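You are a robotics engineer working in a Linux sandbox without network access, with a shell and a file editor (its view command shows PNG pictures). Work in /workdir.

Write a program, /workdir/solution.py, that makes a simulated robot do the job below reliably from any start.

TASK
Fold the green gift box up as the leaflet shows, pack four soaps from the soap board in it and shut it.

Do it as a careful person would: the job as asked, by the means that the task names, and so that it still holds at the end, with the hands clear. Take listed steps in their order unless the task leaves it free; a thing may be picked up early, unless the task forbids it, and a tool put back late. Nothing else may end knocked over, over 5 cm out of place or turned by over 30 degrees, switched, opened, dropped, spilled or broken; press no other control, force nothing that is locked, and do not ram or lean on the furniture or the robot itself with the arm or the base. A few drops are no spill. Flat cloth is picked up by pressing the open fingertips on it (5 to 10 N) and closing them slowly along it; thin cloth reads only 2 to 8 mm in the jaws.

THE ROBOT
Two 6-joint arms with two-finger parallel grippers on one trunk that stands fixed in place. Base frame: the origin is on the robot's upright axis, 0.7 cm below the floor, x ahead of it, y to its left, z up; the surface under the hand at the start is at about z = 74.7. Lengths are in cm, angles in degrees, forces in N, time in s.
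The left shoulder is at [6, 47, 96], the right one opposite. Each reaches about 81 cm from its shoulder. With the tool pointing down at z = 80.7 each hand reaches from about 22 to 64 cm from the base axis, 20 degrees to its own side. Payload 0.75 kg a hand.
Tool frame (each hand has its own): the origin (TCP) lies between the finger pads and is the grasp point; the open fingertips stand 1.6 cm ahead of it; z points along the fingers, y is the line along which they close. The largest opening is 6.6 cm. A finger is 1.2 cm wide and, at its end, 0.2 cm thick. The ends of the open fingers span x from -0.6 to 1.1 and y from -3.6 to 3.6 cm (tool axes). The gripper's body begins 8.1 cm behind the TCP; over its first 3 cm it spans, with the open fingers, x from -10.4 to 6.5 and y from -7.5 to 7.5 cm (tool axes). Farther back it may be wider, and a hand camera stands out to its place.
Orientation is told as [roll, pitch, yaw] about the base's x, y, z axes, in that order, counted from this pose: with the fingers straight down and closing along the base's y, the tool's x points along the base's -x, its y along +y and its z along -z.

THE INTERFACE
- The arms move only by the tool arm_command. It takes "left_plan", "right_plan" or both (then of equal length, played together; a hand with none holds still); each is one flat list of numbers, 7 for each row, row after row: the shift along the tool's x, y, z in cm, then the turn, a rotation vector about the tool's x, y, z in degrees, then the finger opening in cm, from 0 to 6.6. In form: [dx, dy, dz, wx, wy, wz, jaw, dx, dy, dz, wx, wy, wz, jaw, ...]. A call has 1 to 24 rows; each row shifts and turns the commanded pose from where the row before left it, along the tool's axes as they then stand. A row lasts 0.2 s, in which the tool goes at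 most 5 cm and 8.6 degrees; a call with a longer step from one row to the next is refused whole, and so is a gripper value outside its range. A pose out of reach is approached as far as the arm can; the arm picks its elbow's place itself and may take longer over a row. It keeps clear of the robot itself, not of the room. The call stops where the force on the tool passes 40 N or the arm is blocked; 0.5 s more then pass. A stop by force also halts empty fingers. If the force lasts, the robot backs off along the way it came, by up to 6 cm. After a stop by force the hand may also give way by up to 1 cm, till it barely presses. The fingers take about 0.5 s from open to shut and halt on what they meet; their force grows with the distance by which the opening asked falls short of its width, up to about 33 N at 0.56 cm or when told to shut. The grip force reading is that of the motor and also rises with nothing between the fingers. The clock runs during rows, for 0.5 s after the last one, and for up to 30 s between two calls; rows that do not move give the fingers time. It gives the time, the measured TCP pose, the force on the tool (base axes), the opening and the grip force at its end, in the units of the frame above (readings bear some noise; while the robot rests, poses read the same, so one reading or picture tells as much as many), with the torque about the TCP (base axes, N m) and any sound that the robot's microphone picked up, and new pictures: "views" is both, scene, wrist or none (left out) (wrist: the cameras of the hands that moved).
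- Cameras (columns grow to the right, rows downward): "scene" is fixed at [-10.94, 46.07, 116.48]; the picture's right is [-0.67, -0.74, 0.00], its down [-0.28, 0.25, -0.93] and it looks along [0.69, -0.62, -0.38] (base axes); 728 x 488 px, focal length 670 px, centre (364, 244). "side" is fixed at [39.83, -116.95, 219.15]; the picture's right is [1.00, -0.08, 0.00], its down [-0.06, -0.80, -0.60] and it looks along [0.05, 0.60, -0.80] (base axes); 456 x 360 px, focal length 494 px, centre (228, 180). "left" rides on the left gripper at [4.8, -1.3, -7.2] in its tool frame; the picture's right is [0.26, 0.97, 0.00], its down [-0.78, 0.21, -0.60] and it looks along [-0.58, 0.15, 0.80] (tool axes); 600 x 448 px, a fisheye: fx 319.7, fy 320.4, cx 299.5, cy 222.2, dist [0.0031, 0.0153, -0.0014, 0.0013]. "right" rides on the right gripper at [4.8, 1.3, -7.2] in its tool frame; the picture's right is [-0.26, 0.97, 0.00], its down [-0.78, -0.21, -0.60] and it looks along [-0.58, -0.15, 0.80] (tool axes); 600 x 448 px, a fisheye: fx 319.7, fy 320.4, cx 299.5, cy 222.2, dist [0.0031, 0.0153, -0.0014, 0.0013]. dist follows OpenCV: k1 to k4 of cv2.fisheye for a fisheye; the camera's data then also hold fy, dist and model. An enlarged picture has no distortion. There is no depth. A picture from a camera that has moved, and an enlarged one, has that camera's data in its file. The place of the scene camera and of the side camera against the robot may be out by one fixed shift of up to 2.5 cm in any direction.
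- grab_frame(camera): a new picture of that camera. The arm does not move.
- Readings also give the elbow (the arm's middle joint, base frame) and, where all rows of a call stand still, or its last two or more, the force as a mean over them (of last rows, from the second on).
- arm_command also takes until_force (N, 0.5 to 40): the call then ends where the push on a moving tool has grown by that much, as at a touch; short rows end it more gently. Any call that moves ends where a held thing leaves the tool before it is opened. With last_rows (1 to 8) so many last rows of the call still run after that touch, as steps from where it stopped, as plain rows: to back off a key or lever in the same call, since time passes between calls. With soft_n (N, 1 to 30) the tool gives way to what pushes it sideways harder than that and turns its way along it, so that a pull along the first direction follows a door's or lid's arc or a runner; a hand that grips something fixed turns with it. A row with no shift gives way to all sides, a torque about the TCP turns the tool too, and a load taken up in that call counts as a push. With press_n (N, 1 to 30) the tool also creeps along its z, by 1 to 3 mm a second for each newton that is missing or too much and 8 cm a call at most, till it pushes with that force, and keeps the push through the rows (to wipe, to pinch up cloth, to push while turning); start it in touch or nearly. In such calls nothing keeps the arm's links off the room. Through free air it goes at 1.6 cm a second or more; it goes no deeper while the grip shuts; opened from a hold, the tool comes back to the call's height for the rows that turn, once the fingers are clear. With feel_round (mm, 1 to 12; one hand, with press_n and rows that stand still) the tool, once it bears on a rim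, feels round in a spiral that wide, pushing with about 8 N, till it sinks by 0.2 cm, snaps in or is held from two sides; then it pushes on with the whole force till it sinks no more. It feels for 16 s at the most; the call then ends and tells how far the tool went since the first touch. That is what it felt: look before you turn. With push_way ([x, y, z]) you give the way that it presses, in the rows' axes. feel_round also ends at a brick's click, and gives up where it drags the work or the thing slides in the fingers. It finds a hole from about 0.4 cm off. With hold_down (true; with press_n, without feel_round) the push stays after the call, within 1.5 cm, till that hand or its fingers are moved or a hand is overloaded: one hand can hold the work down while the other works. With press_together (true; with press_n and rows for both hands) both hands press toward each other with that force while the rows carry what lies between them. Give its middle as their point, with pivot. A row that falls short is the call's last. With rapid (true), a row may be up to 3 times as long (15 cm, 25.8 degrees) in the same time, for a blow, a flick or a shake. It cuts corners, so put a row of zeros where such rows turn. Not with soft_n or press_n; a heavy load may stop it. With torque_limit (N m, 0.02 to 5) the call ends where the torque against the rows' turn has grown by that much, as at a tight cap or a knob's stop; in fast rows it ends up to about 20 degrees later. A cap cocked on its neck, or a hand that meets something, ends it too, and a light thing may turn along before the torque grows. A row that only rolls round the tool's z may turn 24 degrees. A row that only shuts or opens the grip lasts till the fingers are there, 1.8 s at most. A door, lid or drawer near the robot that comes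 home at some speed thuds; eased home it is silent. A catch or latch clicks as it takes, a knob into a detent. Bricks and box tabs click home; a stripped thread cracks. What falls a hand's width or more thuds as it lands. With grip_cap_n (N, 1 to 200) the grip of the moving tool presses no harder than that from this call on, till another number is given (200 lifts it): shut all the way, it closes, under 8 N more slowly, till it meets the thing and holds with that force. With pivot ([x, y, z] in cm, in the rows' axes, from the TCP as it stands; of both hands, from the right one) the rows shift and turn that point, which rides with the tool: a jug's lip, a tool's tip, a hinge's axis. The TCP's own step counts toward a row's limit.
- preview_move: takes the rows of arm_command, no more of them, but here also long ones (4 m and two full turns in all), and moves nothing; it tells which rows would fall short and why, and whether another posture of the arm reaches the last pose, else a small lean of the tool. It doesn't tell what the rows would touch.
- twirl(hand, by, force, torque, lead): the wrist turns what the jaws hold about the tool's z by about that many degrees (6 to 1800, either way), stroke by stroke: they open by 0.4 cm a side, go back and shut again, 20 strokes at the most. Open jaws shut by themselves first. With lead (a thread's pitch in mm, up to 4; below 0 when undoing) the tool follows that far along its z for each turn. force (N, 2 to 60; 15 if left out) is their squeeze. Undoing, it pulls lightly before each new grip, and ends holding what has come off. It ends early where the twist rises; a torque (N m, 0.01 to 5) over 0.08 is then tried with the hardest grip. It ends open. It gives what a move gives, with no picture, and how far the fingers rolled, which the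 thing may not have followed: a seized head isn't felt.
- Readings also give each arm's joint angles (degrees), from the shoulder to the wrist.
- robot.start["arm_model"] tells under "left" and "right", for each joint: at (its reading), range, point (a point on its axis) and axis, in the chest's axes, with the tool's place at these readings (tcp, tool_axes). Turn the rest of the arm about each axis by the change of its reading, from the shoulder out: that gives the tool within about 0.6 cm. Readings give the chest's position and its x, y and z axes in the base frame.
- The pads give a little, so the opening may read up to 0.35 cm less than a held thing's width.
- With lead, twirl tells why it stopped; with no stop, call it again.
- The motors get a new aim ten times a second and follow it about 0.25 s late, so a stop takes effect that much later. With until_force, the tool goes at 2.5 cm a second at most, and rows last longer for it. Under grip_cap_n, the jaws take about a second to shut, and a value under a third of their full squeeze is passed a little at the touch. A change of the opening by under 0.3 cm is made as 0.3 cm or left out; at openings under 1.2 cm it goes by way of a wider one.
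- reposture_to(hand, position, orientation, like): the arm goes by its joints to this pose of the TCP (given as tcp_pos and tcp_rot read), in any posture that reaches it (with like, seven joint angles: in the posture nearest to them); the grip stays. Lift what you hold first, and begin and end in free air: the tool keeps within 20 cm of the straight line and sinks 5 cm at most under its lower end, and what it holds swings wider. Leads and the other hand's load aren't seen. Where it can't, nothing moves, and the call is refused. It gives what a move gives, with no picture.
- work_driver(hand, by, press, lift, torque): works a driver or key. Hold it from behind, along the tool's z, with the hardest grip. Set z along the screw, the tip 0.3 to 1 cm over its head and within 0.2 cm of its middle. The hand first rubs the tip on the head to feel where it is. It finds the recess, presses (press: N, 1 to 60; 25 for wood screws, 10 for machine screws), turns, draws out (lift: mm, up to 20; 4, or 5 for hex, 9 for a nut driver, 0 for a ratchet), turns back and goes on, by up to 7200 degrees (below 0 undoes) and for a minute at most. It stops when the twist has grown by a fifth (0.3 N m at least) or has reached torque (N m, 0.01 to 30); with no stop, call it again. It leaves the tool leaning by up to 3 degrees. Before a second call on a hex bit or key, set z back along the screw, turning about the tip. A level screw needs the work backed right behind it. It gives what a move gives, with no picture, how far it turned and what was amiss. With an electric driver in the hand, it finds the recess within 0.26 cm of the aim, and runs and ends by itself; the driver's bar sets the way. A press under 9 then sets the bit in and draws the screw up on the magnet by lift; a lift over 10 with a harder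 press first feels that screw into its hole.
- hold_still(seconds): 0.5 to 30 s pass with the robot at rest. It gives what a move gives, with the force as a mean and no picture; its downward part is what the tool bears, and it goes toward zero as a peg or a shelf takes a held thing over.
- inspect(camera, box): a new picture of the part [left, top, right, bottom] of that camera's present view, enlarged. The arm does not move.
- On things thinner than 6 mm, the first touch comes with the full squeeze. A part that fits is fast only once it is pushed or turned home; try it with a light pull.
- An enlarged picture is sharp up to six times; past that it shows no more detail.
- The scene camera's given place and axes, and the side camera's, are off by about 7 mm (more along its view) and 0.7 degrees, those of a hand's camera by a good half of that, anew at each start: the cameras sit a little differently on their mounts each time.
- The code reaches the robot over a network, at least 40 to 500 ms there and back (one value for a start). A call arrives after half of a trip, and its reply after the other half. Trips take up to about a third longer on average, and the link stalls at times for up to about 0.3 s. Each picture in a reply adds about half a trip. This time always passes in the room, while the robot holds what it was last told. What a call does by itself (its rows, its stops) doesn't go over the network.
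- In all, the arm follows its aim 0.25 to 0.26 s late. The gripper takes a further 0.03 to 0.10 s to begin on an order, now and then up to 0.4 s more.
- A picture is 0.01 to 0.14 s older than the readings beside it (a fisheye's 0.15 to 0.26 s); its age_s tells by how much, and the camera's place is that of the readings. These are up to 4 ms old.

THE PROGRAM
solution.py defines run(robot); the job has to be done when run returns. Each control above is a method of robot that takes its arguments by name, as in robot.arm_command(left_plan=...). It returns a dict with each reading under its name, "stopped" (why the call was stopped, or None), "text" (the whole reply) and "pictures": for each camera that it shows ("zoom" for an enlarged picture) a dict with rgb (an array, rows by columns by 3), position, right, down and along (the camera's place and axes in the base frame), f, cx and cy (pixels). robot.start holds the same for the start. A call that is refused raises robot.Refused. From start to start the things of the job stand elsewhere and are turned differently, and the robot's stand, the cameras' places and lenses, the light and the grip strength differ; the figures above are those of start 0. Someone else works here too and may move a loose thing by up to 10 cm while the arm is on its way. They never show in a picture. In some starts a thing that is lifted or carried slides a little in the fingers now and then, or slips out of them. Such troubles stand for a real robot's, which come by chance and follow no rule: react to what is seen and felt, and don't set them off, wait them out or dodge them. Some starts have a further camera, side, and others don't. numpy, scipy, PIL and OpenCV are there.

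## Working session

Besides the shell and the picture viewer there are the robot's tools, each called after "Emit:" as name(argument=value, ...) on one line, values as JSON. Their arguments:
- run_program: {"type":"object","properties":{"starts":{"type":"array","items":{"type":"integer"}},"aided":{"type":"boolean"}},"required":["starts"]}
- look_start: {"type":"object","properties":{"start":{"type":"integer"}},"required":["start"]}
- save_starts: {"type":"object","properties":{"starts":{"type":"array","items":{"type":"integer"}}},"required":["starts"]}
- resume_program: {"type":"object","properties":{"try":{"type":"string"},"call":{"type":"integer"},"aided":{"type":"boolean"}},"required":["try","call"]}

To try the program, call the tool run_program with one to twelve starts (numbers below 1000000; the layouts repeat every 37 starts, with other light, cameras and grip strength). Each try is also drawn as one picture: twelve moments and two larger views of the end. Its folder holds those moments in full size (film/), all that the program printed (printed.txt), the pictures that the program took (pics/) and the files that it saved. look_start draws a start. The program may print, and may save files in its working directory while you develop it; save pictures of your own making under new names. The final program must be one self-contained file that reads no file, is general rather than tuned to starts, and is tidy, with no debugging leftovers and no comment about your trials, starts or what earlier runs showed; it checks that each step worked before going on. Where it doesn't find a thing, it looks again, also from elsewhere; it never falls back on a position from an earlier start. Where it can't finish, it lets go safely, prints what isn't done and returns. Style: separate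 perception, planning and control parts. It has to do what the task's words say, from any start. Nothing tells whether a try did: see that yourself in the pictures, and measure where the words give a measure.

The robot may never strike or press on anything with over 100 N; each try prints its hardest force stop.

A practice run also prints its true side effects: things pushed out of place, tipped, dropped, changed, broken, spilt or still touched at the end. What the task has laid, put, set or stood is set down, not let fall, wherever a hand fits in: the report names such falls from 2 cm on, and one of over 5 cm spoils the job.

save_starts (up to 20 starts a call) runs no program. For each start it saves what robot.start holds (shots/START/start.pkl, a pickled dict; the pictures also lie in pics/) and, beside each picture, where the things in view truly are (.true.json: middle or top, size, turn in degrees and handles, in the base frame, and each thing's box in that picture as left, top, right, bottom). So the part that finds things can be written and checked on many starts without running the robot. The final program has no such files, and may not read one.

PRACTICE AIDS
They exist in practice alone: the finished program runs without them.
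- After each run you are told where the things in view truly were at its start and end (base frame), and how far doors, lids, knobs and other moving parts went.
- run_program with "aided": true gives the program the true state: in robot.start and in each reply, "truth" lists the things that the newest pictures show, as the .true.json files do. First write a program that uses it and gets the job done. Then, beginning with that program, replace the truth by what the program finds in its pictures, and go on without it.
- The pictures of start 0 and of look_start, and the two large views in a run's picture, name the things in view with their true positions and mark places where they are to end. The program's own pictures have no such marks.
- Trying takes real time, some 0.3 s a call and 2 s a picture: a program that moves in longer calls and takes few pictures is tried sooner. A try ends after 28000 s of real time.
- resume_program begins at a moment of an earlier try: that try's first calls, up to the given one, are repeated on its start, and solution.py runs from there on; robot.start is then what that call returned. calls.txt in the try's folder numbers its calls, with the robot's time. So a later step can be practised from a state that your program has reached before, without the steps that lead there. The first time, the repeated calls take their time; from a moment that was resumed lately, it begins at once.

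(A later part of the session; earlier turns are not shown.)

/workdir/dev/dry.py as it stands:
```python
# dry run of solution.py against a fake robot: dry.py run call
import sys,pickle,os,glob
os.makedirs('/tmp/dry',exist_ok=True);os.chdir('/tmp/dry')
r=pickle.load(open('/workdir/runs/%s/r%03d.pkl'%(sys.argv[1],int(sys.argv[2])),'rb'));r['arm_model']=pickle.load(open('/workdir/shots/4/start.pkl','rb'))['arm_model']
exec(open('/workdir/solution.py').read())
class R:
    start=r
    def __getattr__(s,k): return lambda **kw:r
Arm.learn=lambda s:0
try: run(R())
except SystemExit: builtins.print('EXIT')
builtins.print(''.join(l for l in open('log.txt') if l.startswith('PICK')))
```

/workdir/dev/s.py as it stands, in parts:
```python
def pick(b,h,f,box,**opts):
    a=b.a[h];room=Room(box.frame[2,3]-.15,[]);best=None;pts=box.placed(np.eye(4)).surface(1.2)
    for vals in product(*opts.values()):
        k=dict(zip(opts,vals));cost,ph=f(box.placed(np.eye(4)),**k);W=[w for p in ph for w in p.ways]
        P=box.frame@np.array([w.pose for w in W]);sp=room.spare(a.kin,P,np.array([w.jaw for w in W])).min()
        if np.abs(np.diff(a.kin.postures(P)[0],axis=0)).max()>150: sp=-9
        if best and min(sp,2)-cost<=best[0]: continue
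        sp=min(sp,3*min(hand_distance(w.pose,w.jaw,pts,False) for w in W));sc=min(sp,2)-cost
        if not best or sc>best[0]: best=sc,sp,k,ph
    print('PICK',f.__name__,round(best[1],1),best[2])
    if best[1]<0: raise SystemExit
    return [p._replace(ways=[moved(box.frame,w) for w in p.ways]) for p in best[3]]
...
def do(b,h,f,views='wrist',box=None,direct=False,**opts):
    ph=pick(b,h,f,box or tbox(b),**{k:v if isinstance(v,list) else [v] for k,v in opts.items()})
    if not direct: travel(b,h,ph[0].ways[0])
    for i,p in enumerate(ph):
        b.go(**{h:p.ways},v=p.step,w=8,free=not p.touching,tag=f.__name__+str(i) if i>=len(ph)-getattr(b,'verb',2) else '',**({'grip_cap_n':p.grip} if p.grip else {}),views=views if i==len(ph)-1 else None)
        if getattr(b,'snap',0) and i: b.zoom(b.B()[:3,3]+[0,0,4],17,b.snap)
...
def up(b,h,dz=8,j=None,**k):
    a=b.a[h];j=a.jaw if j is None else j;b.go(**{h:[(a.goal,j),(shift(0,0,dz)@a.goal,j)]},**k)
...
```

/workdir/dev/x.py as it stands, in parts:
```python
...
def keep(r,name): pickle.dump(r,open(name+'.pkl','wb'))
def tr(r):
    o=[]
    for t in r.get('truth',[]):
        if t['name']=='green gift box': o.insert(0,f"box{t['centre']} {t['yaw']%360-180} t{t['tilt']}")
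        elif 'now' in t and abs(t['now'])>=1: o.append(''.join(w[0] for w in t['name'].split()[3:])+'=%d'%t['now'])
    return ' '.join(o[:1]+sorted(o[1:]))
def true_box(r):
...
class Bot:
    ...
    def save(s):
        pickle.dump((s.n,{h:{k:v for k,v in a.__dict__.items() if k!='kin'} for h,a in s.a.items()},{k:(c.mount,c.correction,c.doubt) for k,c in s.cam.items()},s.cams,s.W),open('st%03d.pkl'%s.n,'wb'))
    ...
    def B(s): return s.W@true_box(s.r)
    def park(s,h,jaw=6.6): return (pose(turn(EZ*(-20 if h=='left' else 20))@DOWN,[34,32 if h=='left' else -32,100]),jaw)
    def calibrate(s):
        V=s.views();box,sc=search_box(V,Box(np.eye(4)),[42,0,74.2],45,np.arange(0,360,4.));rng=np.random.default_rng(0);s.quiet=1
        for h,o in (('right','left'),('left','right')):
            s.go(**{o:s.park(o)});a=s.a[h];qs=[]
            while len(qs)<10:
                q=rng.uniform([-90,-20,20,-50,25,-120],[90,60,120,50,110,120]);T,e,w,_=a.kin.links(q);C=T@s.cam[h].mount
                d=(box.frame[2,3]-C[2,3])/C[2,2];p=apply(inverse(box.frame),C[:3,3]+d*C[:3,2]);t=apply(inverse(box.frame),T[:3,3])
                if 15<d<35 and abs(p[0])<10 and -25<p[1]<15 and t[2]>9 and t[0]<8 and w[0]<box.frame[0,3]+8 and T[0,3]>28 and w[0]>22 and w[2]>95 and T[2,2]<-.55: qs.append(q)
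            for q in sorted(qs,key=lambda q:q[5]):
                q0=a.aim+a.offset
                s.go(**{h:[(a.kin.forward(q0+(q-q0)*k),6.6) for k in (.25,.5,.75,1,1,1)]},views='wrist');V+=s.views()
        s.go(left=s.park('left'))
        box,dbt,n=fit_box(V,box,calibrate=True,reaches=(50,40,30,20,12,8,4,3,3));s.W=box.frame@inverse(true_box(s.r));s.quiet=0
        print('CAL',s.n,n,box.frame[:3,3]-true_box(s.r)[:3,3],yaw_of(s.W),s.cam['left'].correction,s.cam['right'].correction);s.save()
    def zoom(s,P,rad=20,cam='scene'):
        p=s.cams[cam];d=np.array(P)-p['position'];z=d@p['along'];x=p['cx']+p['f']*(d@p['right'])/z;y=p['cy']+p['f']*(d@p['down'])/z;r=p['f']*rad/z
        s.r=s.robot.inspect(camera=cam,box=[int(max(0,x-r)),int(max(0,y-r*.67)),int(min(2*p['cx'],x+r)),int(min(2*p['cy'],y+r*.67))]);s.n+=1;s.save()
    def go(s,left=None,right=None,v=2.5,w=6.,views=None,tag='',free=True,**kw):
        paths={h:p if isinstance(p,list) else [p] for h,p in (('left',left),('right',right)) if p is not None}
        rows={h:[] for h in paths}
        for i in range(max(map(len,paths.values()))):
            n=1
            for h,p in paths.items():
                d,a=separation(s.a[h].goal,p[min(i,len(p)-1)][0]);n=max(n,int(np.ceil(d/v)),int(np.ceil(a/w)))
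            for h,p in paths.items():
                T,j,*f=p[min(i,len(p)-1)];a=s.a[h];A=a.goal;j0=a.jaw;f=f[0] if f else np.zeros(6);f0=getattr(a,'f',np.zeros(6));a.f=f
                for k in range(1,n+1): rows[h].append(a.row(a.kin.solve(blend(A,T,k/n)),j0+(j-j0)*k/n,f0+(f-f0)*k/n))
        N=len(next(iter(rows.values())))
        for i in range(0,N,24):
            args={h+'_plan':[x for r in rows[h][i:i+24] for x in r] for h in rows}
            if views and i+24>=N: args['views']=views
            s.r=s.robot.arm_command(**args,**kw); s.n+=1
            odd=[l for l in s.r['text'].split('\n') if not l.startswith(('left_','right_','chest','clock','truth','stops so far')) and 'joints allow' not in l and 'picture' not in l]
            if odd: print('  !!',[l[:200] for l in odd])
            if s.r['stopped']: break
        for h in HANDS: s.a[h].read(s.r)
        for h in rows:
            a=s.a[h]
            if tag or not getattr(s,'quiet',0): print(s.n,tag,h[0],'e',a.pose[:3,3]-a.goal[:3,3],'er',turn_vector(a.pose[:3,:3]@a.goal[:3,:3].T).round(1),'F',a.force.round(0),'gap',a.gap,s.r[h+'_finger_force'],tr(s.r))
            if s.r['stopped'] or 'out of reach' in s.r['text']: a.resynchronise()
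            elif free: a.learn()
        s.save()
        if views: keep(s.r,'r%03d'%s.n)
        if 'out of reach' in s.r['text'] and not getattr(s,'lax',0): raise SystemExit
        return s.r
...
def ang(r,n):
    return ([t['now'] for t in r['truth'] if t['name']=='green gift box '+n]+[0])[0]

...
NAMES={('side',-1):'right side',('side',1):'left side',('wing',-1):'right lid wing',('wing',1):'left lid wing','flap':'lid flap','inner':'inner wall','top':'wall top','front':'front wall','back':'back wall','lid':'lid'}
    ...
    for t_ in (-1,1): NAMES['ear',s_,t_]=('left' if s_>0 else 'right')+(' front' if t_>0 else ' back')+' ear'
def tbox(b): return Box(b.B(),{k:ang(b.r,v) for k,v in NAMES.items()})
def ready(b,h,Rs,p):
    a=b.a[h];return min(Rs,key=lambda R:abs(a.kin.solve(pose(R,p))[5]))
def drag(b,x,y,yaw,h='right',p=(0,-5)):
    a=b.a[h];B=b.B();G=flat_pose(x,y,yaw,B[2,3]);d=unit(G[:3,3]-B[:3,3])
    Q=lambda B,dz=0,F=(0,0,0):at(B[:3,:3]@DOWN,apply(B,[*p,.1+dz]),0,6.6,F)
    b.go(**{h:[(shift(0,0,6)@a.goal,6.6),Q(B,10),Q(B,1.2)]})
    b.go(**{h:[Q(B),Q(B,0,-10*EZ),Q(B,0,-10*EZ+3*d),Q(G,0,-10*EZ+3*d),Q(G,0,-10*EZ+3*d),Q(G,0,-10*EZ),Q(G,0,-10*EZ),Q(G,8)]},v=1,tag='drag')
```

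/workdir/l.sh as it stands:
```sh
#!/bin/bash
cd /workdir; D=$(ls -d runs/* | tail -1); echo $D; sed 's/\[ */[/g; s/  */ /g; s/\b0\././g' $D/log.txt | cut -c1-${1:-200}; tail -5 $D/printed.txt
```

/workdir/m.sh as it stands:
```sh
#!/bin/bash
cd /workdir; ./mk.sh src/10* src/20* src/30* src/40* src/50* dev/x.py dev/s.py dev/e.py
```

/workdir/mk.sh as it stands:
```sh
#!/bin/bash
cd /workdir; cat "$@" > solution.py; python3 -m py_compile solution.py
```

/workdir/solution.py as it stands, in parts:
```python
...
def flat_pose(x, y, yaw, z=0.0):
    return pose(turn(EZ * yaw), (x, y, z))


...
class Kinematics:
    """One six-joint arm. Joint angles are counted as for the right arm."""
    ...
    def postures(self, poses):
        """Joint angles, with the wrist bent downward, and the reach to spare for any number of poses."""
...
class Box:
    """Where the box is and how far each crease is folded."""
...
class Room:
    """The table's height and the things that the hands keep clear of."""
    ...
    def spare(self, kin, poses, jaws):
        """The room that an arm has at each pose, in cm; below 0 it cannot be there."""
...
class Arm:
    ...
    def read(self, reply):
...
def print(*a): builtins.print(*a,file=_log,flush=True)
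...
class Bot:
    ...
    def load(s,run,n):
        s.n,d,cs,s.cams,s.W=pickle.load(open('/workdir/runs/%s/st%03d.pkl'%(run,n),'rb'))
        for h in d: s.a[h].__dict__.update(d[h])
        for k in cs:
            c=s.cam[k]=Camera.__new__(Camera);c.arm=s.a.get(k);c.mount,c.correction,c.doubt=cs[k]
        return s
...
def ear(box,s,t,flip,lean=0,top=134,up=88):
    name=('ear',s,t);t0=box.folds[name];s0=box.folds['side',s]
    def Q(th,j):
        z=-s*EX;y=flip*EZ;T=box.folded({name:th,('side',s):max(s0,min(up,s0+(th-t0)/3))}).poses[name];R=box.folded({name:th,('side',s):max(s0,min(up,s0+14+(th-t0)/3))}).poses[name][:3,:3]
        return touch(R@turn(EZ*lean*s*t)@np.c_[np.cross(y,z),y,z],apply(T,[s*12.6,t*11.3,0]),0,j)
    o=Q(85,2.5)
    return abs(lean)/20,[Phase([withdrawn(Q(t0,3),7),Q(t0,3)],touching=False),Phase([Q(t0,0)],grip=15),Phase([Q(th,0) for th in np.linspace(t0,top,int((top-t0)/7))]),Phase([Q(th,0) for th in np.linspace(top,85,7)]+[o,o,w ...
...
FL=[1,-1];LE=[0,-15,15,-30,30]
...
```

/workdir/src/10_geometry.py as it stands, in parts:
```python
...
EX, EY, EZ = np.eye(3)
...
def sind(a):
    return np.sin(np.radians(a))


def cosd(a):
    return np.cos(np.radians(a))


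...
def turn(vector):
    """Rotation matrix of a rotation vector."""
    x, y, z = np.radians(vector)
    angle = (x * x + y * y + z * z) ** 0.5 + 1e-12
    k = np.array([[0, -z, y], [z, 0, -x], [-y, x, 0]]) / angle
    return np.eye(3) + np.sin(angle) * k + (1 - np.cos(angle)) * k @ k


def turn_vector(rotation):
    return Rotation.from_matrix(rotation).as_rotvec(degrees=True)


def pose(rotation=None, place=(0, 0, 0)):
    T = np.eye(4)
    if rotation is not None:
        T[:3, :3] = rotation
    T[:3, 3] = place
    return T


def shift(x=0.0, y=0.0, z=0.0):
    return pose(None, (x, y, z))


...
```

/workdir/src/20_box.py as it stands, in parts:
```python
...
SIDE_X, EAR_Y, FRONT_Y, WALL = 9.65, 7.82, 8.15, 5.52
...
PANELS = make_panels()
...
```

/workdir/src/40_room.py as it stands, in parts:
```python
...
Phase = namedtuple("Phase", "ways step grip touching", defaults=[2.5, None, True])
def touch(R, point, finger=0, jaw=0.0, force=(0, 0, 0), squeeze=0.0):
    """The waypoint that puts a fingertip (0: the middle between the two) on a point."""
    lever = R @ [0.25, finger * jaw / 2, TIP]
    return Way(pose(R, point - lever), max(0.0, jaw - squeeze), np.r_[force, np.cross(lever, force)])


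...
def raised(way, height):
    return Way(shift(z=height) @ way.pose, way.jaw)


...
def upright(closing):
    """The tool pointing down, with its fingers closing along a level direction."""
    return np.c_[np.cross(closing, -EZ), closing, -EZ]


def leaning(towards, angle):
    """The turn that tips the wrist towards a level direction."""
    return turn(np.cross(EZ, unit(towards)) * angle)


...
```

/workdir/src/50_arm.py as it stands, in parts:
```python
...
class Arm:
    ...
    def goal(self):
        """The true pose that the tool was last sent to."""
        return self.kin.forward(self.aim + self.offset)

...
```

```bash
cd /workdir && cat > /tmp/t.py <<'EOF'
import os;os.chdir('/tmp/dry')
exec(open('/workdir/solution.py').read());print=builtins.print
r=pickle.load(open('/workdir/shots/4/start.pkl','rb'));kin=Kinematics(r,'right')
box=Box(np.eye(4),{('side',1):67,('side',-1):67});F=flat_pose(42.5,-16.4,-2,75)
room=Room(74.85,[])
for s,t in product((1,-1),(1,-1)):
  for f in FL:
    W=[w for p in ear(box,s,t,f,0,140)[1] for w in p.ways];P=F@np.array([w.pose for w in W]);q=kin.postures(P)[0]
    print(s,t,f,q[[0,1,12,22],3:].round().tolist(),room.spare(kin,P,np.zeros(len(P)))[[0,1,8,12,17,22,-1]])
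EOF
python3 /tmp/t.py
```

```text
1 1 1 [[6.0, 105.0, -48.0], [6.0, 99.0, -48.0], [1.0, 83.0, -112.0], [1.0, 75.0, 170.0]] [-7.69 -6.19 -2.79  0.12  1.74 -0.22  0.49]
1 1 -1 [[6.0, 105.0, 131.0], [6.0, 99.0, 131.0], [1.0, 84.0, 67.0], [1.0, 77.0, -10.0]] [-7.37 -5.86 -2.79 -0.11  1.39  1.66  0.17]
1 -1 1 [[3.0, 85.0, -68.0], [4.0, 74.0, -68.0], [1.0, 59.0, 4.0], [1.0, 63.0, 81.0]] [4.1  3.85 6.12 6.38 6.04 5.23 7.77]
1 -1 -1 [[3.0, 85.0, 111.0], [4.0, 74.0, 111.0], [1.0, 58.0, -176.0], [1.0, 63.0, -99.0]] [ 4.28  3.95  4.3  -1.83  6.19  5.27  3.2 ]
-1 1 1 [[-9.0, 61.0, 159.0], [-10.0, 52.0, 160.0], [-2.0, 58.0, -147.0], [-2.0, 52.0, -75.0]] [ 2.47  2.31 -1.27  5.53  6.44  7.15  7.94]
-1 1 -1 [[-9.0, 62.0, -21.0], [-10.0, 53.0, -20.0], [-2.0, 58.0, 33.0], [-2.0, 52.0, 105.0]] [7.63 4.13 5.72 5.81 6.56 7.47 7.79]
-1 -1 1 [[-10.0, 42.0, 142.0], [-13.0, 28.0, 145.0], [-2.0, 40.0, 64.0], [-2.0, 43.0, -4.0]] [ 6.76  3.33  6.62  7.09  7.55  7.68 10.28]
-1 -1 -1 [[-10.0, 42.0, -37.0], [-13.0, 29.0, -34.0], [-2.0, 40.0, -116.0], [-2.0, 42.0, 176.0]] [ 7.62  3.35  6.62  6.13  4.69 -1.76  8.85]
```

```bash
cd /workdir && python3 - <<'EOF'
s=open('dev/x.py').read()
s=s.replace("def tbox(b): return Box(b.B(),{k:ang(b.r,v) for k,v in NAMES.items()})","""def tbox(b):
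    d={t['name'][15:]:t['now'] for t in b.r['truth'] if 'now' in t};f=b.cams.setdefault('folds',{});f.update({k:d[v] for k,v in NAMES.items() if v in d});return Box(b.B(),f)""")
s=s.replace("        s.save()\n        if views","        tbox(s);s.save()\n        if views")
s=s.replace("s.n+=1;s.save()\n    def go","s.n+=1;tbox(s);s.save();keep(s.r,'r%03d'%s.n)\n    def go")
open('dev/x.py','w').write(s)
EOF
cat > dev/e.py <<'EOF'
def run(robot):
    b=Bot(robot).load('025_start4',92);b.quiet=1;b.cams['folds']={('side',-1):67}
    do(b,'right',ear,s=1,t=-1,flip=FL,lean=LE)
    do(b,'right',ear,s=1,t=-1,flip=FL,lean=LE,top=150)
    for s,t in ((-1,-1),(-1,1)): do(b,'right',ear,s=s,t=t,flip=FL,lean=LE,top=142)
    up(b,'left',15);drag(b,37,-29,0,p=(0,-11))
    do(b,'left',pin,p=(-5,17,0),lean=[20,30,40],head=[90,110],spin=[90,-90,180],views=None)
    do(b,'right',ear,s=1,t=1,flip=FL,lean=LE,top=142)
    up(b,'left',15);b.zoom(b.B()[:3,3],20)
EOF
./m.sh; python3 dev/dry.py 025_start4 92
```

```text
EXIT
PICK ear 5.1 {'s': 1, 't': -1, 'flip': 1, 'lean': 0}
PICK ear 5.1 {'s': 1, 't': -1, 'flip': 1, 'lean': 0, 'top': 150}
PICK ear 3.3 {'s': -1, 't': -1, 'flip': 1, 'lean': 0, 'top': 142}
PICK ear 4.3 {'s': -1, 't': 1, 'flip': -1, 'lean': 0, 'top': 142}
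PICK pin 4.3 {'p': (-5, 17, 0), 'lean': 20, 'head': 90, 'spin': 90}
PICK ear -4.5 {'s': 1, 't': 1, 'flip': -1, 'lean': -15, 'top': 142}
```

Emit:
resume_program(try="025_start4", call=92, aided=true)

```text
start 4: the program ran to its end; ended at 399 s after 34 calls; force stops 0; side effects: none; picture: runs/026_start4/film.png
truly, at the start (base frame, cm): green gift box middle [42.7, -7.5, 74.9], turned 177.0 degrees; soap middle [38.5, 33.1, 76.6], turned -148.0 degrees; green gift box inside top [42.7, -7.6, 75.1], turned 177.0 degrees; soap middle [47.3, 20.7, 76.6], turned -147.0 degrees; soap middle [42.3, 26.4, 76.6], turned -144.0 degrees; soap middle [33.5, 38.8, 76.6], turned -143.0 degrees; green gift box right front ear middle [30.9, 4.0, 74.9], turned to -0.0 degrees (shut 90.0, open 0.0); green gift box right side middle [30.3, -6.8, 74.9], turned to 0.0 degrees (shut 90.0, open 0.0); green gift box front wall middle [43.3, 3.4, 74.9], turned to -0.0 degrees (shut 90.0, open 0.0); green gift box wall top middle [43.5, 6.5, 74.9], turned to -0.0 degrees (shut 90.0, open 0.0); green gift box inner wall middle [43.7, 9.6, 74.9], turned to -0.0 degrees (shut 90.0, open 0.0); green gift box right back ear middle [29.7, -17.5, 74.9], turned to 0.0 degrees (shut 90.0, open 0.0); green gift box back wall middle [42.0, -18.4, 74.9], turned to -0.0 degrees (shut 90.0, open 0.0); green gift box left front ear middle [55.7, 2.5, 74.9], turned to -0.0 degrees (shut 90.0, open 0.0); green gift box left side middle [55.1, -8.2, 74.9], turned to 0.0 degrees (shut 90.0, open 0.0); soap board middle [40.4, 29.7, 75.2], turned -145.0 degrees
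truly, at the end (base frame, cm): green gift box middle [37.6, -27.8, 75.0], turned 180.0 degrees; soap middle [38.5, 33.1, 76.6], turned -148.0 degrees; green gift box inside top [37.6, -28.0, 75.1], turned 180.0 degrees; soap middle [47.3, 20.7, 76.6], turned -147.0 degrees; soap middle [42.3, 26.4, 76.6], turned -144.0 degrees; soap middle [33.5, 38.8, 76.6], turned -143.0 degrees; green gift box left front ear middle [45.6, -19.2, 78.6], turned to 73.6 degrees (shut 90.0, open 0.0); green gift box left side middle [48.3, -27.8, 77.5], turned to 68.4 degrees (shut 90.0, open 0.0); green gift box front wall middle [37.6, -16.9, 75.0], turned to -1.0 degrees (shut 90.0, open 0.0); green gift box wall top middle [37.6, -13.8, 74.9], turned to 0.4 degrees (shut 90.0, open 0.0); green gift box right front ear middle [29.4, -19.2, 78.7], turned to 74.1 degrees (shut 90.0, open 0.0); green gift box inner wall middle [37.6, -10.8, 74.9], turned to 0.4 degrees (shut 90.0, open 0.0); green gift box left back ear middle [45.5, -36.1, 78.6], turned to 81.4 degrees (shut 90.0, open 0.0); green gift box right side middle [26.8, -27.8, 77.5], turned to 66.3 degrees (shut 90.0, open 0.0); green gift box back wall middle [37.6, -38.7, 74.9], turned to 0.2 degrees (shut 90.0, open 0.0); green gift box right back ear middle [29.4, -36.5, 78.6], turned to 72.9 degrees (shut 90.0, open 0.0)
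truly, parts that move: green gift box right front ear turns from 90 (shut) to 0 (open) degrees: -0 at the start, -0 to 142.1 on the way, 74.1 at the end; green gift box right side turns from 90 (shut) to 0 (open) degrees: 0 at the start, 0 to 129.5 on the way, 66.3 at the end; green gift box front wall turns from 90 (shut) to 0 (open) degrees: -0 at the start, -3.5 to 0.2 on the way, -1 at the end; green gift box wall top turns from 90 (shut) to 0 (open) degrees: -0 at the start, -0.1 to 1 on the way, 0.4 at the end; green gift box inner wall turns from 90 (shut) to 0 (open) degrees: -0 at the start, -0 to 1.8 on the way, 0.4 at the end; green gift box right back ear turns from 90 (shut) to 0 (open) degrees: 0 at the start, -0.1 to 140.1 on the way, 72.9 at the end; green gift box back wall turns from 90 (shut) to 0 (open) degrees: -0 at the start, -1.5 to 0.9 on the way, 0.2 at the end; green gift box left front ear turns from 90 (shut) to 0 (open) degrees: -0 at the start, -2.9 to 140.4 on the way, 73.6 at the end
```

```bash
cd /workdir && ./l.sh 220
```

```text
runs/026_start4
PICK ear 5.1 {'s': 1, 't': -1, 'flip': 1, 'lean': 0}
96 ear2 r e [-.01 -.2 -.07] er [-.2 .1 .5] F [-6. -5. 1.] gap .3 16.2 box[42.7, -16.6, 75.1] -3.0 t1 fw=-3 iw=1 lbe=132 ls=78
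97 ear3 r e [.09 .06 -.14] er [-.1 .4 -. ] F [1. -. -4.] gap 2.52 .1 box[43.2, -16.5, 74.9] -2.0 t0 lbe=74 ls=69
PICK ear 4.9 {'s': 1, 't': -1, 'flip': 1, 'lean': 0, 'top': 150}
101 ear2 r e [-.02 -.01 -.13] er [-.3 .2 .6] F [-7. -6. .] gap .25 15.0 box[43.1, -16.6, 75.0] -2.0 t0 fw=-1 lbe=148 ls=83
102 ear3 r e [-.09 .13 -.23] er [.2 .4 -.1] F [1. 1. -4.] gap 2.52 .0 box[43.5, -16.5, 74.9] -1.0 t0 lbe=81 ls=69
PICK ear 3.9 {'s': -1, 't': -1, 'flip': 1, 'lean': 0, 'top': 142}
106 ear2 r e [.03 .15 -. ] er [-.2 .3 -.7] F [1. 3. 1.] gap .23 13.9 box[43.4, -16.5, 74.9] -1.0 t0 lbe=81 rbe=140 rs=86
107 ear3 r e [.08 .1 .3 ] er [.3 -.1 -.2] F [. -. -4.] gap 2.52 .0 box[43.4, -16.5, 74.9] -1.0 t0 lbe=81 rbe=73 rs=66
PICK ear 4.3 {'s': -1, 't': 1, 'flip': -1, 'lean': 0, 'top': 142}
111 ear2 r e [-.12 .22 -.09] er [.5 .2 .2] F [5. 9. -5.] gap .23 13.9 box[43.4, -16.6, 75.0] -1.0 t0 fw=-1 lbe=81 ls=69 rbe=73 rfe=142 rs=87
112 ear3 r e [.03 .07 -.21] er [. .2 -. ] F [. 1. -3.] gap 2.52 .2 box[43.4, -16.6, 75.0] -1.0 t0 lbe=81 ls=69 rbe=73 rfe=74 rs=66
116 drag r e [.15 -.01 .29] er [.1 -.3 .2] F [. 1. -4.] gap 6.58 .1 box[37.7, -27.8, 74.9] .0 t0 lbe=81 ls=68 rbe=72 rs=66
PICK pin 2.3 {'p': (-5, 17, 0), 'lean': 30, 'head': 90, 'spin': -90}
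118 pin0 l e [-.33 -.05 -.13] er [.4 .2 -.4] F [-1. 2. 3.] gap .0 25.6 box[37.7, -27.8, 74.9] .0 t0 lbe=81 ls=68 rbe=72 rfe=74
119 pin1 l e [-.35 .02 -.09] er [.4 .3 -.5] F [3. -8. 9.] gap .0 25.3 box[37.7, -27.8, 74.9] .0 t0 lbe=81 ls=68 rbe=72 rfe=74
PICK ear 3.8 {'s': 1, 't': 1, 'flip': -1, 'lean': 0, 'top': 142}
123 ear2 r e [-.05 .13 -.11] er [-.1 .1 -.3] F [-7. -3. 2.] gap .23 15.5 box[37.7, -27.8, 75.1] .0 t1 fw=-3 iw=1 lbe=81 lfe=140 ls=87 rbe=72 rfe=74 rs=66
124 ear3 r e [.1 -.1 -.12] er [-. -. -.2] F [-. . -3.] gap 2.52 .1 box[37.6, -27.9, 75.0] .0 t0 fw=-1 lbe=81 lfe=73 ls=68 rbe=72 rfe=74 rs=66
```

```bash
cd /workdir
cat >> dev/s.py <<'EOF'
def flatten(box,name,flip,along=0,lean=0,width=None,low=.5):
    p=PANELS[name];w=width or ((p.corners-p.pivot[:2])@p.outward[:2]).max()
    n=p.outward;H=p.pivot+p.axis*along+[0,0,.1];R0=turn(n*lean)@upright(flip*n);d=w+.45
    Q=lambda t,j,dz=0,f=0,sq=0,d=d:touch(turn(p.axis*t)@R0,H-n*d+EZ*(dz+.6*abs(sind(lean))),-flip,j,-EZ*f,sq)
    t1=np.degrees(low/2.4)
    return abs(lean)/20,[Phase([Q(0,6.6,9,d=3.3),Q(0,6.6,2.5,d=3.3)],touching=False),Phase([Q(15,6.6,.7),Q(15,6.6),Q(15,6.6,0,12)],1),Phase([Q(24,5.2,0,12),Q(30,3.8,0,12),Q(25,2.7,0,12),Q(t1,2.4,0,15),Q(t1,2.4,0,15)],.5,20),Phase([Q(t1,2.4,.3),Q(10,2.4,3,d=3.5),Q(10,2.4,8,d=1)],1)]
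def fold(b,name,**k):
    for i in range(6):
        do(b,'right',lift,name=name,flip=FL,lean=LE,**k)
        f=tbox(b).folds
        if f[name]+(f['inner'] if name=='top' else 0)>55: return
    raise SystemExit
EOF
cat > dev/e.py <<'EOF'
def run(robot):
    b=Bot(robot).load('026_start4',126);b.quiet=1
    for n in (('wing',1),'flap'):
        fold(b,n);do(b,'right',flatten,name=n,flip=FL,lean=LE)
    fold(b,'top',width=6.02);b.zoom(b.B()[:3,3],20);do(b,'right',flatten,name='top',width=5,flip=FL,lean=LE,low=.9)
    b.zoom(b.B()[:3,3],20)
EOF
python3 - <<'EOF'
s=open('/workdir/dev/x.py').read()
s=s.replace("    return ' '.join(o[:1]+sorted(o[1:]))","    new=[x for x in o[:1]+sorted(o[1:]) if _last.get(x[:3])!=x];_last.update({x[:3]:x for x in o});return ' '.join(new)\n_last={}")
s=s.replace("a.pose[:3,3]-a.goal[:3,3],'er',turn_vector(a.pose[:3,:3]@a.goal[:3,:3].T).round(1),'F',a.force.round(0),","(a.pose[:3,3]-a.goal[:3,3]).round(1),'F',a.force.round().astype(int),")
s=s.replace("o.append(''.join(w[0] for w in t['name'].split()[3:])+'=%d'%t['now'])","o.append(''.join(w[0] for w in t['name'].split()[3:]).ljust(2,'_')+'=%d'%t['now'])").replace(" and abs(t['now'])>=1:",":")
open('/workdir/dev/x.py','w').write(s)
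EOF
sed -i "s/print('PICK',f.__name__,round(best\[1\],1),best\[2\])/print('PICK',f.__name__,round(best[1],1),*best[2].values())/" dev/s.py
./m.sh; tail -2 runs/026_start4/calls.txt | cut -c1-200
```

```text
125 398.0 s arm_command
126 398.5 s inspect
```

Emit:
resume_program(try="026_start4", call=126, aided=true)

```text
start 4: the program ran to its end; ended at 534 s after 49 calls; force stops 0; side effects: none; picture: runs/027_start4/film.png
truly, at the start (base frame, cm): green gift box middle [42.7, -7.5, 74.9], turned 177.0 degrees; soap middle [38.5, 33.1, 76.6], turned -148.0 degrees; green gift box inside top [42.7, -7.6, 75.1], turned 177.0 degrees; soap middle [47.3, 20.7, 76.6], turned -147.0 degrees; soap middle [42.3, 26.4, 76.6], turned -144.0 degrees; soap middle [33.5, 38.8, 76.6], turned -143.0 degrees; green gift box right front ear middle [30.9, 4.0, 74.9], turned to -0.0 degrees (shut 90.0, open 0.0); green gift box right side middle [30.3, -6.8, 74.9], turned to 0.0 degrees (shut 90.0, open 0.0); green gift box front wall middle [43.3, 3.4, 74.9], turned to -0.0 degrees (shut 90.0, open 0.0); green gift box wall top middle [43.5, 6.5, 74.9], turned to -0.0 degrees (shut 90.0, open 0.0); green gift box inner wall middle [43.7, 9.6, 74.9], turned to -0.0 degrees (shut 90.0, open 0.0); green gift box right back ear middle [29.7, -17.5, 74.9], turned to 0.0 degrees (shut 90.0, open 0.0); green gift box back wall middle [42.0, -18.4, 74.9], turned to -0.0 degrees (shut 90.0, open 0.0); green gift box left front ear middle [55.7, 2.5, 74.9], turned to -0.0 degrees (shut 90.0, open 0.0); green gift box left side middle [55.1, -8.2, 74.9], turned to 0.0 degrees (shut 90.0, open 0.0); soap board middle [40.4, 29.7, 75.2], turned -145.0 degrees
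truly, at the end (base frame, cm): green gift box middle [36.5, -23.2, 74.9], turned 175.0 degrees; soap middle [38.5, 33.1, 76.6], turned -148.0 degrees; green gift box inside top [36.5, -23.4, 75.1], turned 175.0 degrees; soap middle [47.3, 20.7, 76.6], turned -147.0 degrees; soap middle [42.3, 26.4, 76.6], turned -144.0 degrees; soap middle [33.5, 38.8, 76.6], turned -143.0 degrees; green gift box left front ear middle [45.2, -15.2, 78.5], turned to 73.1 degrees (shut 90.0, open 0.0); green gift box right front ear middle [29.1, -13.9, 78.6], turned to 73.7 degrees (shut 90.0, open 0.0); green gift box front wall middle [37.4, -12.3, 74.9], turned to -0.2 degrees (shut 90.0, open 0.0); green gift box wall top middle [37.7, -9.2, 74.9], turned to 0.4 degrees (shut 90.0, open 0.0); green gift box inner wall middle [37.9, -6.2, 75.0], turned to 0.3 degrees (shut 90.0, open 0.0); green gift box left side middle [47.1, -24.1, 77.5], turned to 68.3 degrees (shut 90.0, open 0.0); green gift box right side middle [25.8, -22.3, 77.5], turned to 66.3 degrees (shut 90.0, open 0.0); green gift box left back ear middle [43.7, -32.1, 78.5], turned to 81.2 degrees (shut 90.0, open 0.0); green gift box right back ear middle [27.6, -31.2, 78.6], turned to 72.7 degrees (shut 90.0, open 0.0); green gift box back wall middle [35.6, -34.1, 74.9], turned to 0.0 degrees (shut 90.0, open 0.0)
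truly, parts that move: green gift box right front ear turns from 90 (shut) to 0 (open) degrees: -0 at the start, -0 to 142.1 on the way, 73.7 at the end; green gift box right side turns from 90 (shut) to 0 (open) degrees: 0 at the start, 0 to 87.2 on the way, 66.3 at the end; green gift box front wall turns from 90 (shut) to 0 (open) degrees: -0 at the start, -3.5 to -0 on the way, -0.2 at the end; green gift box wall top turns from 90 (shut) to 0 (open) degrees: -0 at the start, -0.1 to 0.9 on the way, 0.4 at the end; green gift box inner wall turns from 90 (shut) to 0 (open) degrees: -0 at the start, -0 to 1.8 on the way, 0.3 at the end; green gift box right back ear turns from 90 (shut) to 0 (open) degrees: 0 at the start, -0.1 to 140.1 on the way, 72.7 at the end; green gift box back wall turns from 90 (shut) to 0 (open) degrees: -0 at the start, -0.1 to 0.9 on the way, 0 at the end; green gift box left front ear turns from 90 (shut) to 0 (open) degrees: -0 at the start, -2.9 to 140.4 on the way, 73.1 at the end
```

```bash
cd /workdir && ./l.sh 220
```

```text
runs/027_start4
PICK lift 2.9 ('wing', 1) 1 15
131 lift3 r e [-.1 -. -.1] F [8 -1 17] gap 5.85 6.7 box[37.7, -27.9, 74.9] .0 t0 bw=0 fw=0 iw=0 l_=0 lbe=81 lf=0 lfe=73 llw=47 rfe=74 wt=0
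132 lift4 r e [-.1 .1 .1] F [7 -1 -3] gap 6.45 .0 box[37.6, -27.7, 74.9] .0 t0 llw=19
PICK lift 2.9 ('wing', 1) 1 15
137 lift3 r e [-.1 .2 -.2] F [5 1 9] gap 4.05 3.9 box[36.2, -27.5, 74.9] .0 t0 llw=65
138 lift4 r e [.1 -.1 .1] F [0 0 -4] gap 6.58 .0 box[36.2, -27.3, 74.9] -1.0 t0 llw=32
PICK lift 2.7 ('wing', 1) 1 15
144 lift4 r e [.1 .1 .1] F [3 1 3] gap .2 33.3 box[36.3, -27.4, 75.1] .0 t1 llw=132 rfe=73 rlw=0
145 lift5 r e [. .1 -. ] F [0 1 -4] gap 3.0 .0 box[36.8, -26.9, 74.9] -2.0 t0 lf=1 llw=69
PICK flatten 2.3 ('wing', 1) 1 15
149 flatten2 r e [-.4 .2 -. ] F [-3 1 14] gap 2.48 2.3 box[36.2, -26.6, 74.9] -5.0 t0 llw=159
150 flatten3 r e [.1 -. .2] F [0 -1 -4] gap 2.4 .0 box[36.0, -26.6, 74.9] -6.0 t0 llw=83
PICK lift 3.9 flap -1 0
155 lift3 r e [-.1 -.1 . ] F [-1 -6 19] gap 5.83 6.0 box[36.1, -26.6, 74.9] -6.0 t0 lf=46
156 lift4 r e [.1 -.1 .3] F [0 -1 -4] gap 6.47 .1 box[36.2, -26.4, 74.9] -6.0 t0 lf=19 rs=66
PICK lift 3.9 flap -1 0
161 lift3 r e [-. . .] F [-6 -5 19] gap 4.5 2.6 lf=85
162 lift4 r e [.3 .2 .3] F [1 0 -5] gap 6.6 .1 box[36.2, -25.9, 74.9] -6.0 t0 lf=44
PICK lift 3.6 flap -1 0
168 lift4 r e [.4 .4 -.1] F [-4 -2 4] gap .2 33.2 box[36.6, -25.4, 74.9] -6.0 t0 lf=132
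169 lift5 r e [.1 -.1 .2] F [0 -1 -6] gap 3.0 .1 box[36.0, -25.8, 74.9] -5.0 t0 lf=73
PICK flatten 4.6 flap -1 0
173 flatten2 r e [-.2 -.5 . ] F [-1 -9 23] gap 2.52 9.6 box[36.0, -25.2, 74.9] -5.0 t0 lf=156
174 flatten3 r e [.2 .1 .2] F [0 1 -4] gap 2.35 .1 box[36.5, -23.2, 74.9] -5.0 t0 lf=83
PICK lift 3.6 top 1 0 6.02
 !! ['right hand out of reach, approached as far as the arm can: row 19 (row 19: the arm would meet the other arm; short by 1.0 cm and .0 degrees)']
```

```bash
cd /workdir && cat > dev/e.py <<'EOF'
def run(robot):
    b=Bot(robot).load('027_start4',174);b.quiet=1;b.go(left=b.park('left'))
    for n in (('wing',1),'flap'):
        do(b,'right',flatten,name=n,flip=FL,lean=LE,low=.1,width=5.3)
    fold(b,'top',width=6.02);b.zoom(b.B()[:3,3],20);do(b,'right',flatten,name='top',width=5.3,flip=FL,lean=LE,low=.9)
    b.zoom(b.B()[:3,3],20)
EOF
./m.sh
```

```text
(no output)
```

Emit:
resume_program(try="027_start4", call=174, aided=true)

```text
start 4: the program ran to its end; ended at 686 s after 55 calls; force stops 0; side effects: none; picture: runs/028_start4/film.png
truly, at the start (base frame, cm): green gift box middle [42.7, -7.5, 74.9], turned 177.0 degrees; soap middle [38.5, 33.1, 76.6], turned -148.0 degrees; green gift box inside top [42.7, -7.6, 75.1], turned 177.0 degrees; soap middle [47.3, 20.7, 76.6], turned -147.0 degrees; soap middle [42.3, 26.4, 76.6], turned -144.0 degrees; soap middle [33.5, 38.8, 76.6], turned -143.0 degrees; green gift box right front ear middle [30.9, 4.0, 74.9], turned to -0.0 degrees (shut 90.0, open 0.0); green gift box right side middle [30.3, -6.8, 74.9], turned to 0.0 degrees (shut 90.0, open 0.0); green gift box front wall middle [43.3, 3.4, 74.9], turned to -0.0 degrees (shut 90.0, open 0.0); green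 gift box wall top middle [43.5, 6.5, 74.9], turned to -0.0 degrees (shut 90.0, open 0.0); green gift box inner wall middle [43.7, 9.6, 74.9], turned to -0.0 degrees (shut 90.0, open 0.0); green gift box right back ear middle [29.7, -17.5, 74.9], turned to 0.0 degrees (shut 90.0, open 0.0); green gift box back wall middle [42.0, -18.4, 74.9], turned to -0.0 degrees (shut 90.0, open 0.0); green gift box left front ear middle [55.7, 2.5, 74.9], turned to -0.0 degrees (shut 90.0, open 0.0); green gift box left side middle [55.1, -8.2, 74.9], turned to 0.0 degrees (shut 90.0, open 0.0); soap board middle [40.4, 29.7, 75.2], turned -145.0 degrees
truly, at the end (base frame, cm): green gift box middle [34.8, -28.4, 74.9], turned 172.0 degrees; soap middle [38.5, 33.1, 76.6], turned -148.0 degrees; green gift box inside top [34.8, -28.6, 75.1], turned 172.0 degrees; soap middle [47.3, 20.7, 76.6], turned -147.0 degrees; soap middle [42.3, 26.4, 76.6], turned -144.0 degrees; soap middle [33.5, 38.8, 76.6], turned -143.0 degrees; green gift box inner wall middle [36.8, -13.8, 78.2], turned to 8.2 degrees (shut 90.0, open 0.0); green gift box wall top middle [36.7, -14.7, 75.3], turned to 64.3 degrees (shut 90.0, open 0.0); green gift box front wall middle [36.3, -17.6, 74.9], turned to 0.3 degrees (shut 90.0, open 0.0); green gift box left front ear middle [44.0, -20.9, 78.5], turned to 73.6 degrees (shut 90.0, open 0.0); green gift box right front ear middle [27.9, -18.8, 78.6], turned to 74.4 degrees (shut 90.0, open 0.0); green gift box left side middle [45.4, -29.9, 77.5], turned to 68.3 degrees (shut 90.0, open 0.0); green gift box right side middle [24.1, -26.9, 77.5], turned to 66.3 degrees (shut 90.0, open 0.0); soap board middle [40.4, 29.7, 75.2], turned -145.0 degrees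; green gift box left back ear middle [41.6, -37.7, 78.5], turned to 80.5 degrees (shut 90.0, open 0.0); green gift box right back ear middle [25.5, -35.9, 78.6], turned to 72.0 degrees (shut 90.0, open 0.0)
truly, parts that move: green gift box right front ear turns from 90 (shut) to 0 (open) degrees: -0 at the start, -0 to 83.6 on the way, 74.4 at the end; green gift box right side turns from 90 (shut) to 0 (open) degrees: 0 at the start, 0 to 66.3 on the way, 66.3 at the end; green gift box front wall turns from 90 (shut) to 0 (open) degrees: -0 at the start, -1 to 3.1 on the way, 0.3 at the end; green gift box wall top turns from 90 (shut) to 0 (open) degrees: -0 at the start, -0 to 128.6 on the way, 64.3 at the end; green gift box inner wall turns from 90 (shut) to 0 (open) degrees: -0 at the start, -0 to 21.4 on the way, 8.2 at the end; green gift box right back ear turns from 90 (shut) to 0 (open) degrees: 0 at the start, 0 to 72.9 on the way, 72 at the end; green gift box back wall turns from 90 (shut) to 0 (open) degrees: -0 at the start, -0 to 0.2 on the way, -0 at the end; green gift box left front ear turns from 90 (shut) to 0 (open) degrees: -0 at the start, -0 to 83.6 on the way, 73.6 at the end
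```

```bash
cd /workdir && ./l.sh 220
```

```text
runs/028_start4
PICK flatten 2.7 ('wing', 1) -1 -15 .1 5.3
179 flatten2 r e [-.2 .2 .2] F [-2 -2 17] gap 2.48 .9 box[36.0, -23.2, 74.9] -6.0 t0 bw=0 l_=0 lbe=81 lf=83 llw=172 ls=68 rbe=72 rlw=0 rs=66
180 flatten3 r e [. .2 .2] F [1 0 -5] gap 2.45 .1 box[35.8, -23.2, 74.9] -7.0 t0 lfe=73 llw=93
PICK flatten 3.7 flap -1 0 .1 5.3
184 flatten2 r e [-.2 -.3 .1] F [-2 -6 32] gap 2.55 4.5 box[35.8, -22.4, 74.9] -7.0 t0 lf=172
185 flatten3 r e [.2 .1 .3] F [0 1 -5] gap 2.42 .1 box[36.0, -21.8, 74.9] -6.0 t0 lf=95
PICK lift 3.3 top 1 0 6.02
190 lift3 r e [-.1 -.1 -. ] F [5 4 22] gap 6.2 5.8 fw=0 iw=18 rfe=73 wt=20
191 lift4 r e [-. -.1 -.2] F [5 8 -2] gap 6.5 .0 box[36.0, -21.7, 74.9] -6.0 t0 iw=3 wt=4
PICK lift 3.3 top 1 0 6.02
196 lift3 r e [-. . .] F [1 4 12] gap 5.92 2.5 iw=21 wt=37
197 lift4 r e [. -.1 -.3] F [0 0 -4] gap 6.47 .1 box[35.9, -21.9, 74.9] -6.0 t0 iw=5 wt=13
PICK lift 3.3 top 1 0 6.02
202 lift3 r e [-.2 -. -.1] F [1 2 11] gap 5.15 8.4 box[35.8, -22.6, 74.9] -6.0 t0 iw=20 lfe=72 wt=44
203 lift4 r e [.1 -.2 -.2] F [0 1 -4] gap 6.45 .0 iw=6 wt=19
PICK lift 3.2 top 1 0 6.02
208 lift3 r e [-.2 . -.1] F [2 4 10] gap 5.0 2.6 box[35.7, -23.1, 74.9] -6.0 t0 iw=20 lbe=80 wt=56
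209 lift4 r e [.1 -.1 -.3] F [0 0 -4] gap 6.6 .2 box[35.6, -23.6, 74.9] -6.0 t0 iw=7 wt=25
PICK lift 3.2 top 1 0 6.02
214 lift3 r e [-. -.1 -.1] F [2 3 10] gap 4.3 1.1 box[35.7, -23.6, 74.9] -6.0 t0 iw=21 wt=75
215 lift4 r e [.2 -.2 -. ] F [1 0 -5] gap 6.6 .1 box[35.5, -23.8, 74.9] -6.0 t0 iw=8 wt=36
PICK lift 3.1 top 1 0 6.02
221 lift4 r e [-. .3 .2] F [0 1 4] gap .2 33.0 box[35.5, -24.1, 74.9] -6.0 t0 fw=3 iw=20 lfe=75 rfe=75 wt=110
222 lift5 r e [-. .1 . ] F [0 1 -3] gap 3.0 .0 box[35.2, -24.4, 74.9] -7.0 t0 fw=0 iw=8 lfe=73 rfe=74 wt=58
PICK flatten 3.0 top 5.3 1 0 .9
227 flatten2 r e [-.3 -.1 .1] F [-1 1 13] gap 2.48 2.2 box[34.8, -27.0, 74.9] -7.0 t0 iw=15 lfe=83 rfe=83 wt=128
228 flatten3 r e [.1 -.1 -. ] F [0 -1 -4] gap 2.4 .0 box[34.8, -28.4, 74.9] -8.0 t0 iw=8 lfe=73 rfe=74 wt=64
```

```bash
cd /workdir
cat >> dev/s.py <<'EOF'
def roll(box,flip,lean=42,side=0,u=-6,end=105):
    R=leaning(EY,lean)@turn(EY*-side)@upright(flip*EY)
    Q=lambda v,z,j=0:touch(R,np.array([u,v,z]),-flip,j)
    beta=box.folds['top']+box.folds['inner'];v0=13.67+6.3*cosd(beta)+1
    arc=[Q(FRONT_Y+r*cosd(e),r*sind(e),j) for r,e,j in zip(np.linspace(7.4,8.2,12),np.linspace(8,113,12),[0,0,0,0,0,1,2,3,4,5,5.5,5.5])]
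    over=[Q(FRONT_Y-3.7*sind(a),WALL+.2+3.7*cosd(a),(3.7*sind(a)+.3)/cosd(lean)) for a in np.linspace(70,end,4)]
    return side/20,[Phase([Q(v0+1,9),Q(v0,1)],touching=False),Phase(arc[:4],1),Phase(arc[4:8],1),Phase(arc[8:],1),Phase(over,1)]
def tuck(box,flip,part,lean=0,side=0,u=5,a0=105):
    def Q(a,dz=0,ex=0,sq=0):
        l=lean*(180-a)/(180-a0);R=leaning(EY,l)@turn(EY*-side)@upright(flip*EY);v=7.34-4.1*sind(a)
        return touch(R,np.array([u,v,WALL+.15+4.1*cosd(a)+dz]),-flip,min(6.6,(8.3-v)/cosd(l)+ex),squeeze=sq)
    o=Q(180);o=o._replace(jaw=3)
    if part==0: return abs(side)/20,[Phase([Q(a0,8,1.5),Q(a0,1.5,1.5)],touching=False),Phase([Q(a0,0,1.5),Q(a0+12,0,1.5),Q(a0+15)],1)]
    return abs(side)/20,[Phase([Q(a) for a in np.linspace(a0+15,160,5)],.6,40),Phase([Q(170),Q(180),Q(180,sq=1),Q(180,sq=1)],.6),Phase([o,o,raised(o,8)])]
EOF
cat > dev/e.py <<'EOF'
def run(robot):
    b=Bot(robot).load('028_start4',209);b.quiet=1;b.verb=4
    do(b,'right',pin,p=(2,-4,0),lean=[15],head=[-90],spin=[90,-90],P=15,jaw=0,views=None)
    do(b,'left',roll,flip=FL);b.zoom(b.B()[:3,3]+[0,4,4],15)
    up(b,'right',10);box=tbox(b)
    do(b,'right',tuck,flip=-1,part=0,box=box,views=None);b.zoom(b.B()[:3,3]+[0,4,4],15)
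    a=b.a['left'];b.go(left=[(a.goal@shift(z=-10),6),b.park('left')])
    do(b,'right',tuck,flip=-1,part=1,box=box,direct=True)
    b.zoom(b.B()[:3,3],20)
EOF
./m.sh; python3 dev/dry.py 028_start4 209
```

```text
PICK pin 3.9 (2, -4, 0) 15 -90 90 15 0
PICK roll 1.5 1
PICK tuck 7.9 -1 0
PICK tuck 6.9 -1 1
```

Emit:
resume_program(try="028_start4", call=209, aided=true)

```text
start 4: the program ran to its end; ended at 692 s after 21 calls; force stops 3, the hardest at 43 N; side effects: gift box inner is still touched; picture: runs/029_start4/film.png
truly, at the start (base frame, cm): green gift box middle [42.7, -7.5, 74.9], turned 177.0 degrees; soap middle [38.5, 33.1, 76.6], turned -148.0 degrees; green gift box inside top [42.7, -7.6, 75.1], turned 177.0 degrees; soap middle [47.3, 20.7, 76.6], turned -147.0 degrees; soap middle [42.3, 26.4, 76.6], turned -144.0 degrees; soap middle [33.5, 38.8, 76.6], turned -143.0 degrees; green gift box right front ear middle [30.9, 4.0, 74.9], turned to -0.0 degrees (shut 90.0, open 0.0); green gift box right side middle [30.3, -6.8, 74.9], turned to 0.0 degrees (shut 90.0, open 0.0); green gift box front wall middle [43.3, 3.4, 74.9], turned to -0.0 degrees (shut 90.0, open 0.0); green gift box wall top middle [43.5, 6.5, 74.9], turned to -0.0 degrees (shut 90.0, open 0.0); green gift box inner wall middle [43.7, 9.6, 74.9], turned to -0.0 degrees (shut 90.0, open 0.0); green gift box right back ear middle [29.7, -17.5, 74.9], turned to 0.0 degrees (shut 90.0, open 0.0); green gift box back wall middle [42.0, -18.4, 74.9], turned to -0.0 degrees (shut 90.0, open 0.0); green gift box left front ear middle [55.7, 2.5, 74.9], turned to -0.0 degrees (shut 90.0, open 0.0); green gift box left side middle [55.1, -8.2, 74.9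], turned to 0.0 degrees (shut 90.0, open 0.0); soap board middle [40.4, 29.7, 75.2], turned -145.0 degrees
truly, at the end (base frame, cm): green gift box middle [37.0, -21.1, 74.9], turned 174.0 degrees; soap middle [38.5, 33.1, 76.6], turned -148.0 degrees; green gift box inside top [37.0, -21.3, 75.1], turned 174.0 degrees; soap middle [47.3, 20.7, 76.6], turned -147.0 degrees; soap middle [42.3, 26.4, 76.6], turned -144.0 degrees; soap middle [33.5, 38.8, 76.6], turned -143.0 degrees; green gift box left front ear middle [45.9, -16.3, 78.1], turned to 134.9 degrees (shut 90.0, open 0.0); green gift box inner wall middle [37.5, -17.0, 81.0], turned to 20.7 degrees (shut 90.0, open 0.0); green gift box wall top middle [37.8, -14.0, 80.5], turned to 55.0 degrees (shut 90.0, open 0.0); green gift box front wall middle [37.9, -13.3, 77.7], turned to 97.3 degrees (shut 90.0, open 0.0); green gift box left side middle [47.3, -22.2, 77.6], turned to 76.4 degrees (shut 90.0, open 0.0); green gift box right front ear middle [29.5, -14.4, 78.1], turned to 134.8 degrees (shut 90.0, open 0.0); green gift box left back ear middle [43.5, -30.2, 78.3], turned to 80.5 degrees (shut 90.0, open 0.0); green gift box right side middle [26.8, -19.9, 77.6], turned to 76.5 degrees (shut 90.0, open 0.0); green gift box back wall middle [35.8, -31.9, 74.9], turned to 0.0 degrees (shut 90.0, open 0.0); green gift box right back ear middle [28.5, -28.9, 78.2], turned to 72.0 degrees (shut 90.0, open 0.0)
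truly, parts that move: green gift box right front ear turns from 90 (shut) to 0 (open) degrees: -0 at the start, -0 to 134.8 on the way, 134.8 at the end; green gift box right side turns from 90 (shut) to 0 (open) degrees: 0 at the start, 0 to 76.5 on the way, 76.5 at the end; green gift box front wall turns from 90 (shut) to 0 (open) degrees: -0 at the start, -0.2 to 99.2 on the way, 97.3 at the end; green gift box wall top turns from 90 (shut) to 0 (open) degrees: -0 at the start, -0 to 56 on the way, 55 at the end; green gift box inner wall turns from 90 (shut) to 0 (open) degrees: -0 at the start, -0 to 22.2 on the way, 20.7 at the end; green gift box right back ear turns from 90 (shut) to 0 (open) degrees: 0 at the start, 0 to 72.7 on the way, 72 at the end; green gift box back wall turns from 90 (shut) to 0 (open) degrees: -0 at the start, -0 to -0 on the way, 0 at the end; green gift box left front ear turns from 90 (shut) to 0 (open) degrees: -0 at the start, -0 to 134.9 on the way, 134.9 at the end
```

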